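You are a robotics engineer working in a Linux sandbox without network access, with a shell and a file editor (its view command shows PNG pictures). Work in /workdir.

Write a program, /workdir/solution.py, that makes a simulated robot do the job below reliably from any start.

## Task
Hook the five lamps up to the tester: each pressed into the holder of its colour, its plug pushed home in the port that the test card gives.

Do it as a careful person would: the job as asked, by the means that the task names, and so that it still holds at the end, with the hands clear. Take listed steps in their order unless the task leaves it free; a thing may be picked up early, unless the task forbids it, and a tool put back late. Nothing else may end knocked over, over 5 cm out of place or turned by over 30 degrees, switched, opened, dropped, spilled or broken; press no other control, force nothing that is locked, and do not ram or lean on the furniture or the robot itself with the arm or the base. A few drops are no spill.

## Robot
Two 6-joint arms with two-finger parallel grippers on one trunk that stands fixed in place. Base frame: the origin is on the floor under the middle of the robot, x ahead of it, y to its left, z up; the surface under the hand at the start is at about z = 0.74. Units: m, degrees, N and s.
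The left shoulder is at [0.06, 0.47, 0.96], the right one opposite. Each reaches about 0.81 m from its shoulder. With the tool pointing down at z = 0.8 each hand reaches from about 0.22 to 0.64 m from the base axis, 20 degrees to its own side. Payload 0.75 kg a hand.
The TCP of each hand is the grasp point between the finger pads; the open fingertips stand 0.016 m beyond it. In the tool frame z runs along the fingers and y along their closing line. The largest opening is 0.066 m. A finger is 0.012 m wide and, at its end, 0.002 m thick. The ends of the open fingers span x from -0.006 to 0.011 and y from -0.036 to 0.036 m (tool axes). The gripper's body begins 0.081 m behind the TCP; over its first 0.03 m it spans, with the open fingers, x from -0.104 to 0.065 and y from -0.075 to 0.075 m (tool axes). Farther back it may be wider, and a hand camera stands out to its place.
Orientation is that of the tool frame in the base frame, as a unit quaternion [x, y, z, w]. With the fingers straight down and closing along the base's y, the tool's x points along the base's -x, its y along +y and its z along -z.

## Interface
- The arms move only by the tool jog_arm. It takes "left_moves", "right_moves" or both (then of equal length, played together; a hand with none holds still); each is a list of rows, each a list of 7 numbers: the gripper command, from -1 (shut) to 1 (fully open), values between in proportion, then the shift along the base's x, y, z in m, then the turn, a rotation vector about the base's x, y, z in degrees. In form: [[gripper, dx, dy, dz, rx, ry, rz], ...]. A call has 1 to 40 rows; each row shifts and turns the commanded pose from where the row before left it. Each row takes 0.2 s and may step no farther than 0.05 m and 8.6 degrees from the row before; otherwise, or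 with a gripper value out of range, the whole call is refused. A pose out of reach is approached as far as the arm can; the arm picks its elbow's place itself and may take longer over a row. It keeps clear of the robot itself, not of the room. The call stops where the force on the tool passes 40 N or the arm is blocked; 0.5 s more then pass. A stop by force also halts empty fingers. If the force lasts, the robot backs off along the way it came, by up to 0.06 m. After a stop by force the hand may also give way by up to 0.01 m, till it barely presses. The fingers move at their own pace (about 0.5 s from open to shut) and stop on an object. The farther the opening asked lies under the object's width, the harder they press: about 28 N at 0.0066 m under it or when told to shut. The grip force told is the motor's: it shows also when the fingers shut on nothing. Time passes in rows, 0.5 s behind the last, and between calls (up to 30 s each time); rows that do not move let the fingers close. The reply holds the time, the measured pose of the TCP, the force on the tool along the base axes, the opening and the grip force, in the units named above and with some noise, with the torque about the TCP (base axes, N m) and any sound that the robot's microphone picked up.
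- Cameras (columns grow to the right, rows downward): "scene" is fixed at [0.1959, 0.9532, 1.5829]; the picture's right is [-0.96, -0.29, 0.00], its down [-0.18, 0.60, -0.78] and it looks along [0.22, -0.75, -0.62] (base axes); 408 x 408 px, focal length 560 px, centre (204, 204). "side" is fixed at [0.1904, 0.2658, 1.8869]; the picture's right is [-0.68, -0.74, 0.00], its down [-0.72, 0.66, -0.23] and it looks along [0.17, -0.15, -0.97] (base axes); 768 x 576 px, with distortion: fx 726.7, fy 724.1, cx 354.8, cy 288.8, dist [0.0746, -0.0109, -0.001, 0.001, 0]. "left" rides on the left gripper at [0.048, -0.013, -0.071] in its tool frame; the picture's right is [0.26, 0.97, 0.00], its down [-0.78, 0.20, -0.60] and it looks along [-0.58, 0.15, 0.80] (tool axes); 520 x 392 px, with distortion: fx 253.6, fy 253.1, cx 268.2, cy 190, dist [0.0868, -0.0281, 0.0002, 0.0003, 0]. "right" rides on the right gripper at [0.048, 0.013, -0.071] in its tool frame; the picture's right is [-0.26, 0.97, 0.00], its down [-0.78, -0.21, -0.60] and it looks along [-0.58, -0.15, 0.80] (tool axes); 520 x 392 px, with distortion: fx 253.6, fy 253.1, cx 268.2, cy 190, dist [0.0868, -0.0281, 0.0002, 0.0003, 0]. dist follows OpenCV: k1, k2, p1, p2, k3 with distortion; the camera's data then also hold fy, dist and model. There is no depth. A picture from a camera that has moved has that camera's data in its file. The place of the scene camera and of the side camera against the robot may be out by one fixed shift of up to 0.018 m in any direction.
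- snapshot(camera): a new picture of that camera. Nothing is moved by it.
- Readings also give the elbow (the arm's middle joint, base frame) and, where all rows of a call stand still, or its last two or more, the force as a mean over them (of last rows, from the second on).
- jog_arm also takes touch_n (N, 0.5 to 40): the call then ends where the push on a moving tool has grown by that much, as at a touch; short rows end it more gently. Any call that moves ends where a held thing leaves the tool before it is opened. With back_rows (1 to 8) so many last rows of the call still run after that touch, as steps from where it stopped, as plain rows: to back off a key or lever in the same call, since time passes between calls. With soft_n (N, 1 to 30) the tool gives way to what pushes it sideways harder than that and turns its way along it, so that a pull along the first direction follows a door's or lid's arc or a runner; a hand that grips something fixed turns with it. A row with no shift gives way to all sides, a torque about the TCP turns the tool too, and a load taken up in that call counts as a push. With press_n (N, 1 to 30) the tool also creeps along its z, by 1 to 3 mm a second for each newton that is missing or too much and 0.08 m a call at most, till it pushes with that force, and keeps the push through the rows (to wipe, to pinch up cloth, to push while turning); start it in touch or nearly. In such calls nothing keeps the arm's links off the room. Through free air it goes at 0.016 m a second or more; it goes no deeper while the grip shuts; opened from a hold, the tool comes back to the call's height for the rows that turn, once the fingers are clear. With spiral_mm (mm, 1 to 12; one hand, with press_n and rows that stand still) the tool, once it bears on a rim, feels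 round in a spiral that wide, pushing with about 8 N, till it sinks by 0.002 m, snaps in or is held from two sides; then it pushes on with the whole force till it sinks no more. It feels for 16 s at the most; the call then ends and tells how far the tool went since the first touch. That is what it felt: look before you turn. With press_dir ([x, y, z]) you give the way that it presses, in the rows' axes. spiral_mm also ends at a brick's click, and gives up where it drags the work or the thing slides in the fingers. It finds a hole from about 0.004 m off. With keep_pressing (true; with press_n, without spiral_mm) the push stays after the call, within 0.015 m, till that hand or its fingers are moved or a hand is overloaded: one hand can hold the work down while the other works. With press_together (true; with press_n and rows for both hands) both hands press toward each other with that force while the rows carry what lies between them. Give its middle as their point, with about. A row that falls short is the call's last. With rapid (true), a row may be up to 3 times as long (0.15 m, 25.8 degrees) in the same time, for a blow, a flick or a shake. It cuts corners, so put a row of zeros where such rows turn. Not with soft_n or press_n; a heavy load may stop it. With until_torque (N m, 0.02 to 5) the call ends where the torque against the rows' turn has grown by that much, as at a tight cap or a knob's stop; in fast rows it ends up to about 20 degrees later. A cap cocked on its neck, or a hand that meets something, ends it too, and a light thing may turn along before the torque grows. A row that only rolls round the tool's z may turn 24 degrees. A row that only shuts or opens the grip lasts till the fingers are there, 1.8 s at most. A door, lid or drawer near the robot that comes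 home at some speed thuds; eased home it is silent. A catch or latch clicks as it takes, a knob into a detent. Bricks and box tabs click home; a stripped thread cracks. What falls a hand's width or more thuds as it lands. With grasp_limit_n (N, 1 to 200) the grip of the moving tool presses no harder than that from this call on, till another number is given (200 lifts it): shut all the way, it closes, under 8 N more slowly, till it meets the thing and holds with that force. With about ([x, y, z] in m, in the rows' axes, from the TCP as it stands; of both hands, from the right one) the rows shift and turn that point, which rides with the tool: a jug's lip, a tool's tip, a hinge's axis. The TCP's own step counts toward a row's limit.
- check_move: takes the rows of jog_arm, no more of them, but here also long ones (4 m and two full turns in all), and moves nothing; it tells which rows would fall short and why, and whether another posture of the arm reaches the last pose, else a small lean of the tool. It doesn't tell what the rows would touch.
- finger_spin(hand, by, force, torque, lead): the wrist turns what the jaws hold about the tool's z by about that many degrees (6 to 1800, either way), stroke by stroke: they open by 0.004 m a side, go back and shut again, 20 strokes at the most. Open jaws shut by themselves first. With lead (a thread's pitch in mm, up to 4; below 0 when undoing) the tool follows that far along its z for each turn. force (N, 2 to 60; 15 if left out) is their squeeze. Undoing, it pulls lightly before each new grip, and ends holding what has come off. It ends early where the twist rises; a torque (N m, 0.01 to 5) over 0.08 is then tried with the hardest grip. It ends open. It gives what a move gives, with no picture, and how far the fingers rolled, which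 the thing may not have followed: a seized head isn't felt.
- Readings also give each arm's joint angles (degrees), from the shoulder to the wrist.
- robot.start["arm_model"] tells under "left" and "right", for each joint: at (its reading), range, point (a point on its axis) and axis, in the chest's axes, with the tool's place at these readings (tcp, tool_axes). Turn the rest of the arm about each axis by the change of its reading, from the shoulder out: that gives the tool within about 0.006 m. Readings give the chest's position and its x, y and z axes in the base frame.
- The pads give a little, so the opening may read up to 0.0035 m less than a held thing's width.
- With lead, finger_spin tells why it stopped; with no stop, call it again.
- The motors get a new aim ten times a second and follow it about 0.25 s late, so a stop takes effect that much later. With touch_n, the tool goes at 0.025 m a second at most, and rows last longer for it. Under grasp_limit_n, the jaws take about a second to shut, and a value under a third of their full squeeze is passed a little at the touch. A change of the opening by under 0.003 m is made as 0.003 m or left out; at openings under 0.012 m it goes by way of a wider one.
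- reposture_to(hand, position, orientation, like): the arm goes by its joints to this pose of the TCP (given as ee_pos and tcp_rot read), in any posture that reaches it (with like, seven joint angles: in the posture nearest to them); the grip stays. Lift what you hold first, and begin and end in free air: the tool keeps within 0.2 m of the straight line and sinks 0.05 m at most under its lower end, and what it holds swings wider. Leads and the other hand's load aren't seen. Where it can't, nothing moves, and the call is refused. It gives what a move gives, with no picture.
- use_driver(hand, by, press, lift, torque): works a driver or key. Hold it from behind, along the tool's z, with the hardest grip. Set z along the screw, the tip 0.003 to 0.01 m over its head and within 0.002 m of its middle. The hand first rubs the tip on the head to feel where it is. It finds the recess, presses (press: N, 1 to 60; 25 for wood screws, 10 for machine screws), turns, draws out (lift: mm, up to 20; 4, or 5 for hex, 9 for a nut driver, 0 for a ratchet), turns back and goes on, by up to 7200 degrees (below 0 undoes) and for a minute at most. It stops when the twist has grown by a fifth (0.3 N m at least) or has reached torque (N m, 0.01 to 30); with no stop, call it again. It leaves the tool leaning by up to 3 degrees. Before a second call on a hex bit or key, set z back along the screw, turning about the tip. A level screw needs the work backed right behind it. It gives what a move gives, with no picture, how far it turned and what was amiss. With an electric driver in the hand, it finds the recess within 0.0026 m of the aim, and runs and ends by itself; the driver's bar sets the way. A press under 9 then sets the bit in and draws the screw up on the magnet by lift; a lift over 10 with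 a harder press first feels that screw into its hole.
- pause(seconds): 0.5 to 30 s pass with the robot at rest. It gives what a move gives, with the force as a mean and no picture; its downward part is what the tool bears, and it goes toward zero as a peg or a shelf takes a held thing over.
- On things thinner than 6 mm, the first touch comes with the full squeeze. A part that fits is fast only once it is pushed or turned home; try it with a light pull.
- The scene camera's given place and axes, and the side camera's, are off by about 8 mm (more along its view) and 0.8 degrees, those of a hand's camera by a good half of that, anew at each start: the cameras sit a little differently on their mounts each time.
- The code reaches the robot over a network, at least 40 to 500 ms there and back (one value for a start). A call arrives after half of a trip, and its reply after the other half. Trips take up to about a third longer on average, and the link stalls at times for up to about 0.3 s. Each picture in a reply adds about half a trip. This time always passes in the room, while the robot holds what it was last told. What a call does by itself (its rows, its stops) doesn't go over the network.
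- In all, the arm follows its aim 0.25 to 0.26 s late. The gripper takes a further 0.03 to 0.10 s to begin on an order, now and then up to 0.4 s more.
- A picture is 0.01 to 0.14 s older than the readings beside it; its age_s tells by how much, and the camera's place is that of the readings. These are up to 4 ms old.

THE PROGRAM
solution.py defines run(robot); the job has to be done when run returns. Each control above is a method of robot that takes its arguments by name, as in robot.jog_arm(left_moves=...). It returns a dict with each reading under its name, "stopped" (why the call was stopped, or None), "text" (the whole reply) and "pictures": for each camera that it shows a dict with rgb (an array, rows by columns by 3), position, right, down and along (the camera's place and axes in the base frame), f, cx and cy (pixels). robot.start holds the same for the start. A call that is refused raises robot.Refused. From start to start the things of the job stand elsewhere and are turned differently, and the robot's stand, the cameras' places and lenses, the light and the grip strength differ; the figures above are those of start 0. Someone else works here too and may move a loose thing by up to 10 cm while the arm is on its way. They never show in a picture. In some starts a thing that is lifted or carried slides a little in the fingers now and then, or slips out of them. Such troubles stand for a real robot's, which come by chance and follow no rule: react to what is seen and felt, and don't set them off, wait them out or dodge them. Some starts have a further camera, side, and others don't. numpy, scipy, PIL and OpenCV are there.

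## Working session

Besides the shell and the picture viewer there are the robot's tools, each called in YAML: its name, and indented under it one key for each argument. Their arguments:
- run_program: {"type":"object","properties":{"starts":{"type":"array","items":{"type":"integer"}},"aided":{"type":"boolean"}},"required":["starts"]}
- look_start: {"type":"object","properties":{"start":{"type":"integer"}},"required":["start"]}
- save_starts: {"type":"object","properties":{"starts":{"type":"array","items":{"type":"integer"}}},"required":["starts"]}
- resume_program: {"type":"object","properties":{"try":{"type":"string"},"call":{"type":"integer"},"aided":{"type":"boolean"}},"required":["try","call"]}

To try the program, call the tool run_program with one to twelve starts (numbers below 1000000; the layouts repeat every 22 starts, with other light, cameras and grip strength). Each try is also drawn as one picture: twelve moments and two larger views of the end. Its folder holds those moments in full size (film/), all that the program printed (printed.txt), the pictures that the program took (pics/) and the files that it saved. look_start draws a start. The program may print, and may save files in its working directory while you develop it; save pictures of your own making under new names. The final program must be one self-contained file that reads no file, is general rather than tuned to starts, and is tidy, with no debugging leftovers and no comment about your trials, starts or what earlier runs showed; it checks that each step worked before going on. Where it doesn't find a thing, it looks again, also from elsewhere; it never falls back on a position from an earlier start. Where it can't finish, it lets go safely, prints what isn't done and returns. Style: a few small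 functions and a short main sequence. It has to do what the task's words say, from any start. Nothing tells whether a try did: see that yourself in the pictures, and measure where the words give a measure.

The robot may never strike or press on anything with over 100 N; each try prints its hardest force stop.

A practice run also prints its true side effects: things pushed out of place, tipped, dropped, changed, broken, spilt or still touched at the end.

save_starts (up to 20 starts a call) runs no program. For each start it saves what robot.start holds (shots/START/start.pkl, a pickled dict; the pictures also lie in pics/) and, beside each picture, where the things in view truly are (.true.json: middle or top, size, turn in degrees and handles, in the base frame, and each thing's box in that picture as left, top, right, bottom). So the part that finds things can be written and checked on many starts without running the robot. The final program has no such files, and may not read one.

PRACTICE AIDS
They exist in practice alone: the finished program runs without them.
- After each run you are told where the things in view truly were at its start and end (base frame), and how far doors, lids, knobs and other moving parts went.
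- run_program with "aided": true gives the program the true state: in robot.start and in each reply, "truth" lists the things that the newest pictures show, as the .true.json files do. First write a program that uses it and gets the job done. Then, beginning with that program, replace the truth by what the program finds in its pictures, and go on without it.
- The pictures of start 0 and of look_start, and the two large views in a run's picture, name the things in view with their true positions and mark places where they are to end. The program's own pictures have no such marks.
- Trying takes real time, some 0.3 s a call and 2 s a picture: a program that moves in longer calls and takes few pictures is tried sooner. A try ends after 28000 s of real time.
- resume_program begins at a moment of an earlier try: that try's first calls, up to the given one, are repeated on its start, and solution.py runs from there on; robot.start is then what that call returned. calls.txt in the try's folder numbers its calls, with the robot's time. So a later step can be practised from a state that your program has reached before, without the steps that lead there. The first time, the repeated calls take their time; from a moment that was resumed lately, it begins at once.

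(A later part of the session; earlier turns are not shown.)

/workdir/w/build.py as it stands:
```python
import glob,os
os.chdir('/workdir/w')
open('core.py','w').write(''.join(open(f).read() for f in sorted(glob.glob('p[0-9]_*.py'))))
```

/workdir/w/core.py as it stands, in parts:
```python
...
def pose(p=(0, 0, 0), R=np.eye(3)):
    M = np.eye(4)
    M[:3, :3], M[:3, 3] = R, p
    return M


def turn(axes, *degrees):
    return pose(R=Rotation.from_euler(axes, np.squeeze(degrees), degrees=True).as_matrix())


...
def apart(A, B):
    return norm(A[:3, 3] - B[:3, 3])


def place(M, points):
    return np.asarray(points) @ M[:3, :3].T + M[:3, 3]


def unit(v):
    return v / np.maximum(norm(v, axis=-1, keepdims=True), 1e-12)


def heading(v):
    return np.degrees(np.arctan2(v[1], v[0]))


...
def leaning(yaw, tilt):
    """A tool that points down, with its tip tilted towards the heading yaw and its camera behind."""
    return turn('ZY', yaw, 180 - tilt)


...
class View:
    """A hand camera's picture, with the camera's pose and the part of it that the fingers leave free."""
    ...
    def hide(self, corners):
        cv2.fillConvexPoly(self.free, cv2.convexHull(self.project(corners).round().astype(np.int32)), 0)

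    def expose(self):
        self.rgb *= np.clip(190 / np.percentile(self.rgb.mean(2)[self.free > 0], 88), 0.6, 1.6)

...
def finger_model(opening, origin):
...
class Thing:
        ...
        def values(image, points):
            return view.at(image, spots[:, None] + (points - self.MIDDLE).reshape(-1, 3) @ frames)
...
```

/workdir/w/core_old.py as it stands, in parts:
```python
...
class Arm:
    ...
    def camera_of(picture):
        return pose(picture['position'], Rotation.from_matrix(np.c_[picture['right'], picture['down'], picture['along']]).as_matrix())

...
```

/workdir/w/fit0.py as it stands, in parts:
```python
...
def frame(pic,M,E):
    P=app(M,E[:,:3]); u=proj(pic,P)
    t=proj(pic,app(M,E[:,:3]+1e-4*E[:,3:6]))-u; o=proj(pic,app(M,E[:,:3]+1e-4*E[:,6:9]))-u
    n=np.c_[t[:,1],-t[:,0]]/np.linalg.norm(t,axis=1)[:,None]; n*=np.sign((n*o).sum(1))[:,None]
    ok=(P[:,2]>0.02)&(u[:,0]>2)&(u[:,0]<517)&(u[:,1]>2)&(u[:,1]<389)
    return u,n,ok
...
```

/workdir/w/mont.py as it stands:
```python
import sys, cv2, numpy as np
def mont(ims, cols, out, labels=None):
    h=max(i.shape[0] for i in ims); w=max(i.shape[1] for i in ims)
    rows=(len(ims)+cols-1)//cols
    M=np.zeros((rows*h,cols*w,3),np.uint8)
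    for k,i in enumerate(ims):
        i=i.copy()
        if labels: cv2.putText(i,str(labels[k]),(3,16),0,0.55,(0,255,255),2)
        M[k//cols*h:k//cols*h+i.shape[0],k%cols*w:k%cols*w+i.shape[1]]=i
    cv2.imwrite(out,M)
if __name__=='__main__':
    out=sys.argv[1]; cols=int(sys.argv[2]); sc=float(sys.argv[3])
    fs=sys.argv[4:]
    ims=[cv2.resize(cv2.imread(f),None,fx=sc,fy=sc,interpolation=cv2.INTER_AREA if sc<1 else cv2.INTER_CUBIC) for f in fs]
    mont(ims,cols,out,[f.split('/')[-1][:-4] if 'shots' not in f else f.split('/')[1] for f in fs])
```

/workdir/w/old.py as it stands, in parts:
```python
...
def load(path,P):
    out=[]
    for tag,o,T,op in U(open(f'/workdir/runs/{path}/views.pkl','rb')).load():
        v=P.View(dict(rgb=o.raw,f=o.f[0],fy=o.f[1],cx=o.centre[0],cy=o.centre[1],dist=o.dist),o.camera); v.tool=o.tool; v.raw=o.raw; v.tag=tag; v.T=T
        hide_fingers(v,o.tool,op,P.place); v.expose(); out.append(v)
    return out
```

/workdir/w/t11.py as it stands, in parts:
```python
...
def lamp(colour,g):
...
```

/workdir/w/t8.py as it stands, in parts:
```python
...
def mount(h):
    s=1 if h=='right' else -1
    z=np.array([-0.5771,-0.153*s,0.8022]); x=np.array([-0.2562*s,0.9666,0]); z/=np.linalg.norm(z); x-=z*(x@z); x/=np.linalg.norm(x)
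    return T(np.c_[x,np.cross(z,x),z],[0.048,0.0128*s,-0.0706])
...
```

View /workdir/w/m2.png

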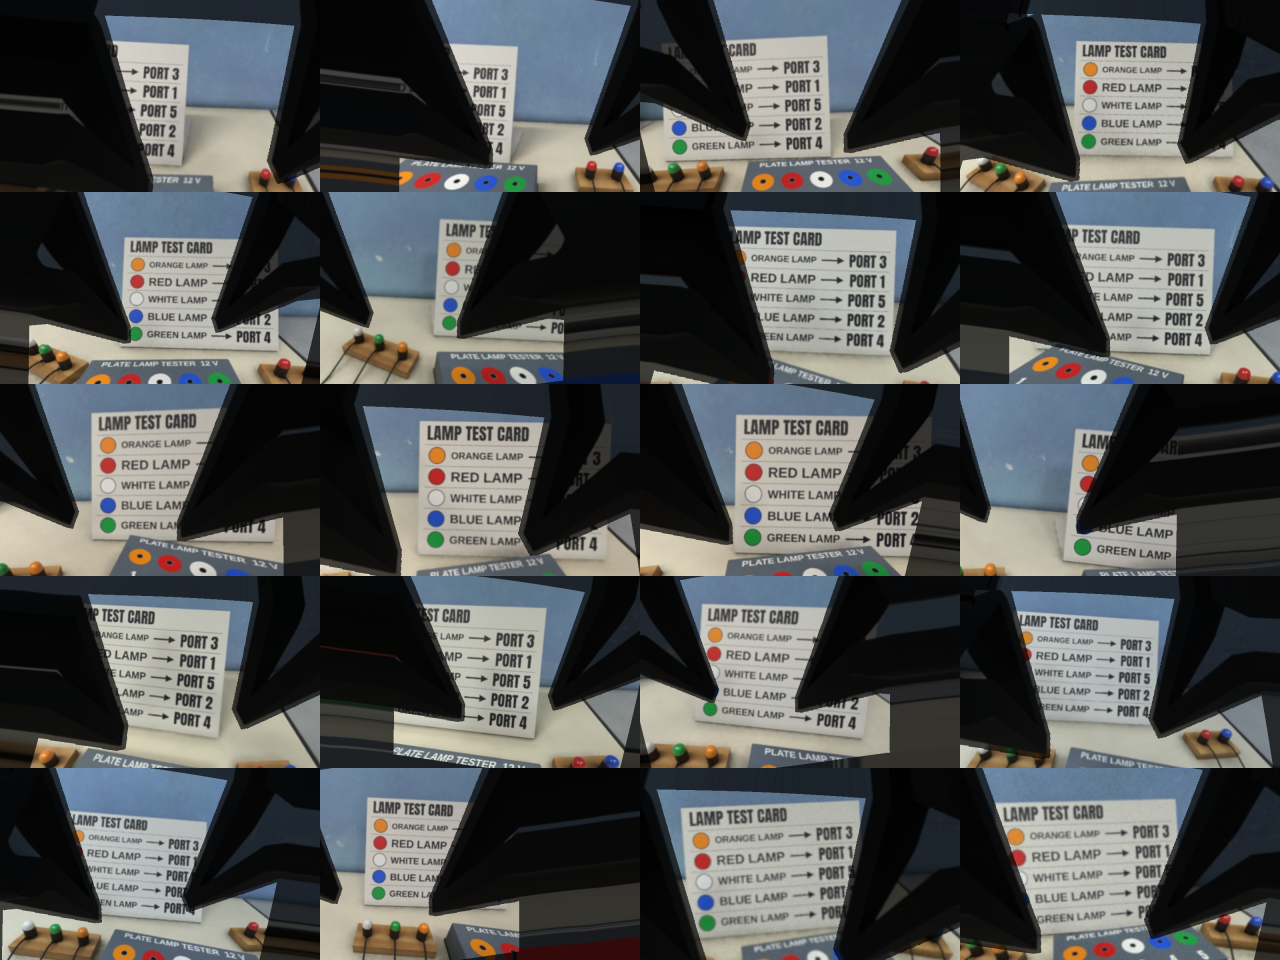

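```bash
cd /workdir; ls runs/011_start19; for r in 007 010 011 013; do echo "== $r"; cat runs/${r}_start19/*.py 2>/dev/null | cut -c1-220 | head -42; done; tail -12 runs/013_start19/log.txt | cut -c1-330
```

```text
calls.txt
film
film.png
grasp.pkl
log.txt
pics
printed.txt
solution.py
views.pkl
== 007
import sys; sys.path.insert(0,'/workdir/w')
from dev import *
def run(robot):
    lab=Lab(robot); look,go=lab.look,lab.go
    L,R=lab.A['left'],lab.A['right']
    go(L,pose([0.3,0.4,1.0])@leaning(0,0))
    W=pose([0.504,-0.041,0.795])@turn('Z',-12); tm=tester_model(list(PAINT)); lm=lamp_model('blue')
    go(R,pose([0.45,-0.13,0.92])@leaning(10,10)); v=look(R,'tester'); Ws,h,n=fit(v,tm,W,[.02]*3+[3]*3); say(h,n,gap(W,Ws))
    lamp=pose(place(Ws@inv(W),[0.536,-0.327,0.762]))
    grasp=pose([0,0,0.027])@leaning(15,25)
    R.set_opening(0.045)
    go(R,pose([0,0,0.09])@lamp@grasp)
    go(R,pose([0,0,0.035])@lamp@grasp); v=look(R,'hover'); lamp,h,n=fit(v,lm,lamp,[.007]*3+[2,2,.1]); say(h,n,lamp[:3,3])
    lamp=pose(lamp[:3,3])
    go(R,lamp@grasp,0.0015)
    R.set_opening(0)
    go(R,pose([0,0,0.03])@lamp@grasp,speed=0.01)
    go(R,pose([-0.06,0,0.09])@lamp@grasp)
    H=Ws@pose(holder(3))@turn('Z',30)
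    go(R,pose([0,0,0.05])@H@grasp)
    go(R,pose([0,0,0.025])@H@grasp); v=look(R,'over')
    Ws,h,n=fit(v,tm,Ws,[.006]*3+[2]*3); say(h,n)
    M,h,n=fit(v,lm,v.tool@inv(grasp),[.003]*3+[3,3,.1]); say(h,n); grasp=inv(M)@v.tool
    H=Ws@pose(holder(3))@turn('Z',30)
    go(R,pose([0,0,0.018])@H@grasp,0.001); v=look(R,'over2')
    say('pin',mm(gap(H,R.pose@inv(grasp))))
    R.jog([np.zeros(6)]*2,press_n=20,press_dir=list(-H[:3,2]),spiral_mm=4); say(brief(R)); say('pin',mm(gap(H,R.pose@inv(grasp))))
    v=look(R,'in'); say(lab.T.get('blue plate lamp'))
    W2,h,n=fit(v,tm,Ws,[.004]*3+[1]*3); M,h2,n2=fit(v,lm,v.tool@inv(grasp),[.003]*3+[3,3,.1]); say(h,n,h2,n2,mm(gap(W2@pose(holder(3))@turn('Z',30),M)), mm(gap(grasp,inv(M)@v.tool)))
    R.jog([np.zeros(6)]*8,press_n=28,press_dir=list(-H[:3,2])); say(brief(R)); say('pin',mm(gap(H,R.pose@inv(grasp))))
    v=look(R,'in2'); say(lab.T.get('blue plate lamp'))
    W2,h,n=fit(v,tm,Ws,[.004]*3+[1]*3); M,h2,n2=fit(v,lm,v.tool@inv(grasp),[.003]*3+[3,3,.1]); say(h,n,h2,n2,mm(gap(W2@pose(holder(3))@turn('Z',30),M)), mm(gap(grasp,inv(M)@v.tool)))
    R.set_opening(0.04); say(brief(R))
    v=look(R,'open'); say(lab.T.get('blue plate lamp'))
    W2,h,n=fit(v,tm,Ws,[.004]*3+[1]*3); M,h2,n2=fit(v,lm,W2@pose(holder(3)),[.003]*3+[3,3,.1]); say(h,n,h2,n2,mm(gap(W2@pose(holder(3)),M)))
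    go(R,pose([0,0,0.04])@R.pose); v=look(R,'up')
    W2,h,n=fit(v,tm,Ws,[.004]*3+[1]*3); M,h2,n2=fit(v,lm,W2@pose(holder(3)),[.003]*3+[3,3,.1]); say(h,n,h2,n2,mm(gap(W2@pose(holder(3)),M)))
== 010
import sys; sys.path.insert(0,'/workdir/w')
from dev import *
def run(robot):
    lab=resumed(robot,19); look,go=lab.look,lab.go
    L,R=lab.A['left'],lab.A['right']
    say(np.degrees(R.limits).round().tolist())
    go(R,pose([0.40,-0.15,0.90])@leaning(0,0))
    for p,y,t in (([0.42,-0.12,0.78],-12,40),([0.42,-0.12,0.78],-12,30),([0.42,-0.12,0.78],-12,20),([0.42,-0.12,0.78],10,40),([0.48,0,0.78],0,40),([0.2,-0.2,0.76],0,20),([0.2,-0.2,0.76],0,0)):
        g=gap(R.pose,pose(p)@leaning(y,t))
        r=robot.check_move(right_moves=[[1,*g[:3],*np.degrees(g[3:])]])
        say(p,y,t,{k:v for k,v in r.items() if k not in('pictures','truth')})
== 011
import sys; sys.path.insert(0,'/workdir/w')
from dev import *
def run(robot):
    lab=resumed(robot,19); look,go=lab.look,lab.go
    L,R=lab.A['left'],lab.A['right']
    tm=tester_model(list(PAINT)); pm=plug_model('red'); T=30
    W=pose([0.504,-0.041,0.795])@turn('Z',-12)
    R.set_opening(0.03)
    go(R,pose([0.42,-0.15,0.93])@leaning(20,10))
    P=pose([0.311,-0.126,0.744])@turn('Z',91)
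    t=np.radians(T)
    grasp=pose([-0.005,0,0.016*np.cos(t)+0.011*np.sin(t)-0.006+0.0015])@leaning(0,T)
    R.travel(pose([0,0,0.08])@P@grasp)
    go(R,P@pose([-0.012,0,0.022])@grasp); v=look(R,'hover'); P,h,n=fit(v,pm,P,[.005]*3+[2,2,6]); say(h,n,P[:3,3],mm(gap(turn('Z',91),P)))
    P=pose(P[:3,3])@turn('Z',heading(P[:3,0]))
    go(R,P@grasp,0.002,tries=3); v=look(R,'around'); M,h,n=fit(v,pm,P,[.003]*3+[2,2,4]); say(h,n,mm(gap(P,M)))
    R.set_opening(0); say(brief(R)); say(mm(gap(grasp,inv(M)@R.pose)))
    go(R,pose([0,0,0.06])@P@grasp); v=look(R,'lifted'); M,h,n=fit(v,pm,v.tool@inv(grasp),[.003,.001,.003,1,4,1]); say(h,n,mm(gap(grasp,inv(M)@v.tool))); grasp=inv(M)@v.tool
    H=W@pose(port(4)-0.013*X)
    say(R.travel(H@pose([-0.06,0,0.05])@grasp),np.degrees(R.joints)); v=look(R,'high')
    go(R,H@pose([-0.035,0,0.03])@grasp); v=look(R,'mid')
    go(R,H@pose([-0.025,0,0.015])@grasp); v=look(R,'mid2')
    go(R,H@pose([-0.02,0,0.0])@grasp); v=look(R,'low'); robot.snapshot(camera='scene')
    pickle.dump(grasp,open('grasp.pkl','wb'))
== 013
import sys; sys.path.insert(0,'/workdir/w')
from dev import *
def run(robot):
    lab=resumed(robot,19); look,go=lab.look,lab.go
    L,R=lab.A['left'],lab.A['right']
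    grasp=pickle.load(open('/workdir/runs/011_start19/grasp.pkl','rb')); pm=plug_model('red')
    W=pose([0.504,-0.041,0.795])@turn('Z',-12)
    H=pose([0.0045,0.0003,0.0015])@W@pose(port(4))@turn('Z',1.5)@pose(-0.013*X)
    rel=lambda:mm(gap(np.eye(4),inv(H)@R.pose@inv(grasp)))
    go(R,H@pose([-0.02,0,0.0])@grasp,0.002)
    go(R,H@pose([-0.013,0,0.0])@grasp,0.001); say(rel())
    for i in range(26):
        R.jog([np.r_[0.002*H[:3,0],0,0,0],np.zeros(6),np.zeros(6)])
        s=''
        if i%3==2:
            look(R,'s'); t=lab.T.get('lamp tester'); s=(t['centre'],t['yaw'],lab.T['red lamp plug']['centre'])
        say(i,rel(),(H[:3,:3].T@R.reply['right_mean force']).round(1),[l for l in R.reply['text'].split('\n') if 'heard' in l],s)
    say(list(R.reply))
15 [ 2.   0.  -2.5 -1.3  1.1  0.4] [-21.1 -23.3  14.2] [] 
16 [ 2.1 -0.  -2.5 -1.5  1.1  0.5] [-22.4 -24.8  15.2] [] 
17 [ 2.1 -0.  -2.6 -1.6  1.1  0.5] [-23.9 -26.   16.2] [] ([0.504, -0.041, 0.768], -102.0, [0.418, -0.12, 0.766])
18 [ 1.9 -0.3 -2.4 -1.8  1.3  0.3] [-25.5 -27.3  17.2] [] 
19 [ 1.9 -0.3 -2.4 -1.8  1.3  0.3] [0.  3.6 2. ] [] 
20 [ 1.9 -0.3 -2.4 -1.8  1.3  0.3] [-3.4 -2.2  2.7] [] ([0.504, -0.041, 0.768], -102.0, [0.418, -0.12, 0.766])
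21 [ 1.9 -0.4 -2.4 -1.9  1.3  0.4] [-6.5 -7.2  4.6] [] 
22 [ 1.9 -0.5 -2.4 -2.   1.3  0.7] [ -9.9 -12.    6.8] [] 
23 [ 2.  -0.4 -2.4 -2.   1.4  0.7] [-11.6 -14.    7.1] [] ([0.504, -0.041, 0.768], -102.0, [0.418, -0.121, 0.766])
24 [ 2.  -0.5 -2.4 -2.2  1.5  0.8] [-13.7 -17.2   8.3] [] 
25 [ 2.  -0.4 -2.4 -2.2  1.6  0.8] [-15.3 -18.5   9.7] [] 
['stopped', 'text', 'time', 'left_ee_pos', 'left_tcp_rot', 'left_ft_force', 'left_mean force', 'left_torque', 'left_opening', 'left_grasp_force', 'left_joint angles', 'left_elbow', 'right_ee_pos', 'right_tcp_rot', 'right_ft_force', 'right_mean force', 'right_torque', 'right_opening', 'right_grasp_force', 'right_joint angles', 'r
```

```bash
cd /workdir/w; cat > t22.py <<'E'
import core as P, old
from core import *
from mont import mont
ims=[];lab=[]
for f,idx in (('011_start19',(3,4,5,6)),('007_start19',(1,2,3,7))):
    V=old.load(f,P)
    for i in idx: ims.append(cv2.resize((255*(V[i].raw[...,::-1]/255.)**.7).astype(np.uint8),None,fx=.65,fy=.65,interpolation=cv2.INTER_AREA)); lab.append(V[i].tag)
mont(ims,4,'m2.png',lab)
E
python3 t22.py
```

```text
(no output)
```

View /workdir/w/m2.png

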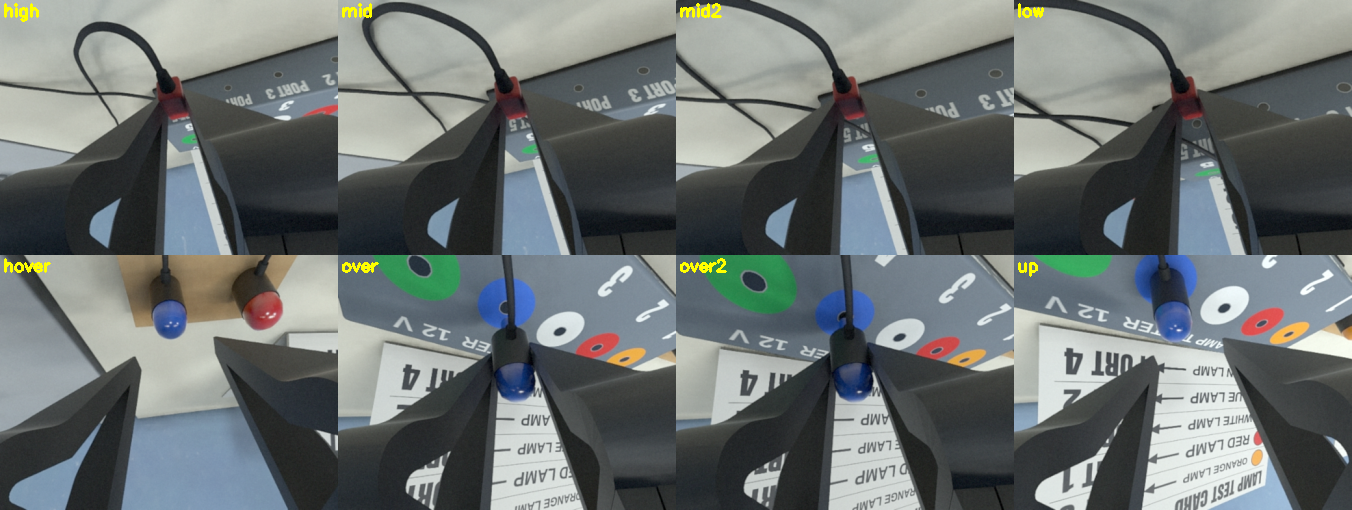

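```bash
cd /workdir/w; cat > p3_arm.py <<'E'


# ---------------------------------------------------------------- the arms

class Setback(Exception):
    """A step that did not go as planned."""


class Arm:
    JOINTS = [0, 1, 3, 4, 5, 6]
    LOW, HIGH = np.array([[-170, -95, 20, -150, 12, -165], [170, 62, 168, 150, 120, 165]])
    PLAY = np.radians([0.25, 0.75, 0.5])    # how far friction holds the three big joints behind their aim
    GIVE = np.radians(0.37)                 # and how far they give for each N m

    def __init__(self, robot, side):
        self.robot, self.side = robot, side
        model, chest = robot.start['arm_model'][side], np.array(robot.start['chest position'])
        self.zero = np.radians(model['at'])[self.JOINTS]
        self.points, self.axes = np.array(model['point'])[self.JOINTS] + chest, unit(np.array(model['axis'])[self.JOINTS])
        self.tool = pose(model['tcp'] + chest, Rotation.from_matrix(np.transpose(model['tool_axes'])).as_matrix())
        self.shoulder = self.points[1]
        self.grip, self.snapped = 1.0, False
        self.note(robot.start)
        self.mount = inv(self.pose) @ camera_of(robot.start['pictures'][side])
        self.true_mount = None
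        self.rest = pose([0.3, 1.1 * self.shoulder[1], 1.0]) @ leaning(0, 0)

    def note(self, reply):
        def get(name):
            return np.array(reply[f'{self.side}_{name}'])
        self.pose = pose(get('ee_pos'), Rotation.from_quat(get('tcp_rot')).as_matrix())
        self.joints, self.force, self.opening = np.radians(get('joint angles'))[self.JOINTS], get('ft_force'), float(get('opening'))
        self.snapped |= 'snap' in str(reply.get('heard'))

    def forward(self, q):
        """The tool's pose at these joint angles, and how it moves with each of them."""
        M, axes, points = np.eye(4), [], []
        for axis, point, R in zip(self.axes, self.points, Rotation.from_rotvec(self.axes * (q - self.zero)[:, None]).as_matrix()):
            axes.append(M[:3, :3] @ axis)
            points.append(place(M, point))
            M = M @ pose(point - R @ point, R)
        M = M @ self.tool
        return M, np.r_[np.cross(axes, M[:3, 3] - np.array(points)).T, np.transpose(axes)]

    def solve(self, tools):
        """The joint angles for each of some tool poses, with the elbow up and the wrist bent down."""
        elbow, wrist = self.points[2], self.points[4]
        a, b = norm(elbow - self.shoulder), norm(wrist - elbow)

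        def angles(d):
            r = np.clip(norm(d, axis=1), abs(a - b) + 0.001, a + b - 1e-9)
            return np.c_[np.arctan2(d[:, 1], d[:, 0]) * np.sign(self.axes[0, 2]),
                         -np.arcsin(unit(d)[:, 2]) - np.arccos((a * a + r * r - b * b) / (2 * a * r)), -np.arccos((a * a + b * b - r * r) / (2 * a * b))]
        turns = angles((tools @ inv(self.tool) @ np.r_[wrist, 1])[:, :3] - self.shoulder) - angles(wrist[None] - self.shoulder)
        R = Rotation.from_rotvec(turns[:, :1] * self.axes[0]) * Rotation.from_rotvec(turns[:, 1:] @ self.axes[1:3])
        straight, J = self.forward(np.r_[self.zero[:3], 0, 0, 0])
        F = np.c_[J[3:, 3:5], np.cross(J[3:, 3], J[3:, 4])]
        return np.c_[self.zero[:3] + turns, Rotation.from_matrix(F.T @ R.inv().as_matrix() @ tools[:, :3, :3] @ straight[:3, :3].T @ F).as_euler('XYX')]

    def strain(self, tools):
        """A cost for each tool pose that grows towards the joints' limits and the singular postures; 1 at the edge of what works."""
        q = np.degrees(self.solve(tools))
        return np.exp(np.minimum(-np.minimum(q - self.LOW, self.HIGH - q) / 10, 5)).sum(1)

    def jog(self, steps, **options):
        rows = [[self.grip, *map(float, np.r_[step[:3], np.degrees(step[3:])])] for step in steps]
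        for first in range(0, len(rows), 40):
            reply = self.robot.jog_arm(**{self.side + '_moves': rows[first:first + 40]}, **options)
            self.note(reply)
            if reply['stopped'] and 'press_n' not in options:
                raise Setback(f'the {self.side} arm stopped: {reply["stopped"]}')

    @staticmethod
    def split(step, stride=0.03):
        n = int(max(norm(step[:3]) / stride, np.degrees(norm(step[3:])) / 8.4)) + 1
        return [step / n] * n

    def slack(self, step):
        """What the aim has to move beyond a step, for the joints to overcome their friction."""
        M, J = self.forward(self.joints)
        wish = np.linalg.lstsq(J, step, rcond=None)[0][:3]
        load = (J.T @ np.r_[self.force, np.cross(-0.2 * M[:3, 2], self.force)])[:3] - [0, 0.55, 0.2]
        lag = np.clip(-self.GIVE * load, -self.PLAY, self.PLAY)
        return J[:, :3] @ ((np.sign(wish) * self.PLAY - lag) * np.minimum(abs(wish) / np.radians(0.15), 1))

    def go(self, target, within=0.004, stride=0.02, tries=6):
        """Moves straight to a pose and corrects until the readings are that near it; ends early if the hand is held up."""
        held_up = 0
        for _ in range(tries):
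            start, step = self.pose, gap(self.pose, target)
            if held_up == 2 or norm(step[:3]) < within and np.degrees(norm(step[3:])) < 0.5 + 400 * within:
                break
            self.jog(self.split(step + self.slack(step), stride))
            held_up += norm(step[:3]) > 0.003 and apart(start, self.pose) < 0.25 * norm(step[:3])
        return apart(self.pose, target)

    def travel(self, target, within=0.008):
        """Goes to a pose above the things, turning as even joint motion would, which keeps the wrist from flipping."""
        up, over = (pose(max(CLEAR - M[2, 3], 0) * Z) @ M for M in (self.pose, target))
        start, end = self.solve(np.array([up, over]))
        way, swing = over[:3, 3] - up[:3, 3], np.degrees(abs(end - start))
        shares = np.linspace(0, 1, int(max(norm(way) / 0.03, swing.sum() / 14, swing.max() / 8)) + 2)[1:-1]
        path = [self.pose, up, *(pose(up[:3, 3] + t * way, self.forward(start + t * (end - start))[0][:3, :3]) for t in shares), over, target]
        self.jog([row for step in map(gap, path, path[1:]) if step.any() for row in self.split(step)])
        self.go(target, within, tries=3)

    def press(self, newtons, direction, rows=7, **options):
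        self.jog([np.zeros(6)] * rows, press_n=newtons, press_dir=list(map(float, direction)), **options)

    def set_opening(self, opening):
        grip = float(np.clip(opening / 0.033 - 1, -1, 1))
        if grip != self.grip:
            self.grip = grip
            self.jog([np.zeros(6)])

    def look(self):
        picture = self.robot.snapshot(camera=self.side)['pictures'][self.side]
        self.pose = camera_of(picture) @ inv(self.mount)
        if self.true_mount is None:
            self.calibrate(View(picture, camera_of(picture)))
        view = View(picture, self.pose @ (self.mount if self.true_mount is None else self.true_mount))
        for side, hull in itertools.product((-1, 1), FINGER_HULLS):
            view.hide(place(self.pose, (hull + [0, self.opening / 2, 0]) * [1, side, 1]))
        view.expose()
        return view

    def calibrate(self, view):
        """Finds where the camera truly sits on the gripper, from where the fingers show."""
        pivot = pose(self.mount[:3, 3])
        fingers, _ = fit(view, finger_model(self.opening, pivot[:3, 3]), self.pose @ pivot, [5, 5, 5, 0.25, 0.25, 0.25], 0.7)
        if fingers is not None:
            self.true_mount = pivot @ inv(fingers) @ view.camera
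E
cat > p4_job.py <<'E'


# ---------------------------------------------------------------- planning

def hand_points(opening):
    """Points along the gripper's outermost edges, in the tool's frame."""
    y = opening / 2
    edges = [([-0.004, y + 0.001, 0.017], [-0.028, y + 0.008, -0.06]), ([0.01, y + 0.002, 0.017], [0.02, y + 0.026, -0.03]),
             ([0.02, y + 0.026, -0.03], [0.02, 0.078, -0.075]), ([0.02, 0.078, -0.075], [-0.035, 0.078, -0.075]),
             ([-0.035, 0.078, -0.075], [-0.11, 0.02, -0.075]), ([0.03, 0.015, -0.055], [0.07, 0.025, -0.07]), ([0.07, 0.025, -0.07], [0.045, 0.03, -0.2])]
    half = np.vstack([np.linspace(a, b, 6) for a, b in edges])
    return np.vstack([half, half * [1, -1, 1]])


def clearance(tools, opening, boxes):
    """The least distance from the hand to the boxes (pose of the middle, half sizes) for each tool pose."""
    points = hand_points(opening) @ tools[:, :3, :3].swapaxes(1, 2) + tools[:, None, :3, 3]
    beyond = np.array([abs(place(inv(M), points)) - half for M, half in boxes])
    return (norm(np.maximum(beyond, 0), axis=3) + np.minimum(beyond.max(3), 0)).min((0, 2))


def back(distance):
    return pose(-distance * Z)


def upright(M):
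    return M[2, 0] < -0.7


class Move:
    """One hand's way of taking a thing to a goal (in the tester's frame): its grip's angle, and its roll at either end."""

    def __init__(self, cost, arm, goal, angle, pick_roll, put_roll):
        self.cost, self.arm, self.goal, self.angle = cost, arm, goal, angle
        self.pick_roll, self.put_roll = turn('X', pick_roll), turn('X', put_roll)


class Job:
    ROLLS = np.arange(-180, 180, 10)
    TOO_HARD = 2.5

    def __init__(self, robot):
        self.arms = [Arm(robot, side) for side in ('left', 'right')]
        self.lamps, self.plugs = ({colour: kind(colour) for colour in PAINT} for kind in (Lamp, Plug))
        self.tester = self.colours = None
        self.views = []

    def obstacles(self, thing=None):
        boxes = [(pose([0, 0, 0.6]), [0.183, 0.6, 0.235])]
        if self.tester is not None:
            boxes.append((self.tester @ pose(-0.0275 * Z), [0.055, 0.13, 0.0275]))
        return boxes + [(lamp.pose @ pose(-0.019 * X), [0.019, 0.0105, 0.0105]) for lamp in self.lamps.values() if lamp is not thing and lamp.pose is not None]

    def grip_costs(self, arm, thing, M, lying):
        """The cost of holding the thing at pose M, for each of its grips and each roll about its axis."""
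        rolls = np.array([M @ turn('X', roll) for roll in self.ROLLS])
        tools = (rolls @ np.array([thing.grip(angle, lying) for angle in thing.ANGLES])[:, None]).reshape(-1, 4, 4)
        table = (pose([0.4, 0, min(TABLE, M[2, 3] - 0.006) - 0.11]), [1, 1, 0.1])
        room = clearance(tools, thing.OPENING, self.obstacles(thing) + [table])
        askew = tools[:, 2, 1] / (0.1 if M[2, 3] < TABLE + 0.018 else 0.7)
        cost = arm.strain(tools) + 0.5 * arm.strain(tools @ back(0.09)) + 0.6 * np.exp(np.minimum(-room / 0.004, 5)) + askew ** 2
        return (cost + 100 * (tools[:, 2, 2] > -0.5)).reshape(len(thing.ANGLES), -1)

    def best_move(self, thing, start, goal, arms, into_socket=True):
        moves = []
        for arm in arms:
            pick, put = (self.grip_costs(arm, thing, M, not upright(start)) for M in (start, self.tester @ goal))
            twist = (self.ROLLS - self.ROLLS[:, None] + 180) % 360 - 180 + heading(inv(goal)[:3, :3] @ inv(self.tester)[:3, :3] @ start[:3, 1] @ [Z, X, Y] ) * 0
            cost = pick[:, :, None] + put[:, None] + thing.dislike(into_socket)[:, None, None]
            if upright(start):
                _, y, z = (inv(self.tester @ goal) @ start)[:3, 1]
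                cost = cost + (((self.ROLLS - self.ROLLS[:, None] + 180) % 360 - 180) / 70) ** 2
            a, i, j = np.unravel_index(cost.argmin(), cost.shape)
            moves.append(Move(cost.min(), arm, goal, thing.ANGLES[a], self.ROLLS[i], self.ROLLS[j]))
        return min(moves, key=lambda move: move.cost)
E
```

```text
(no output)
```

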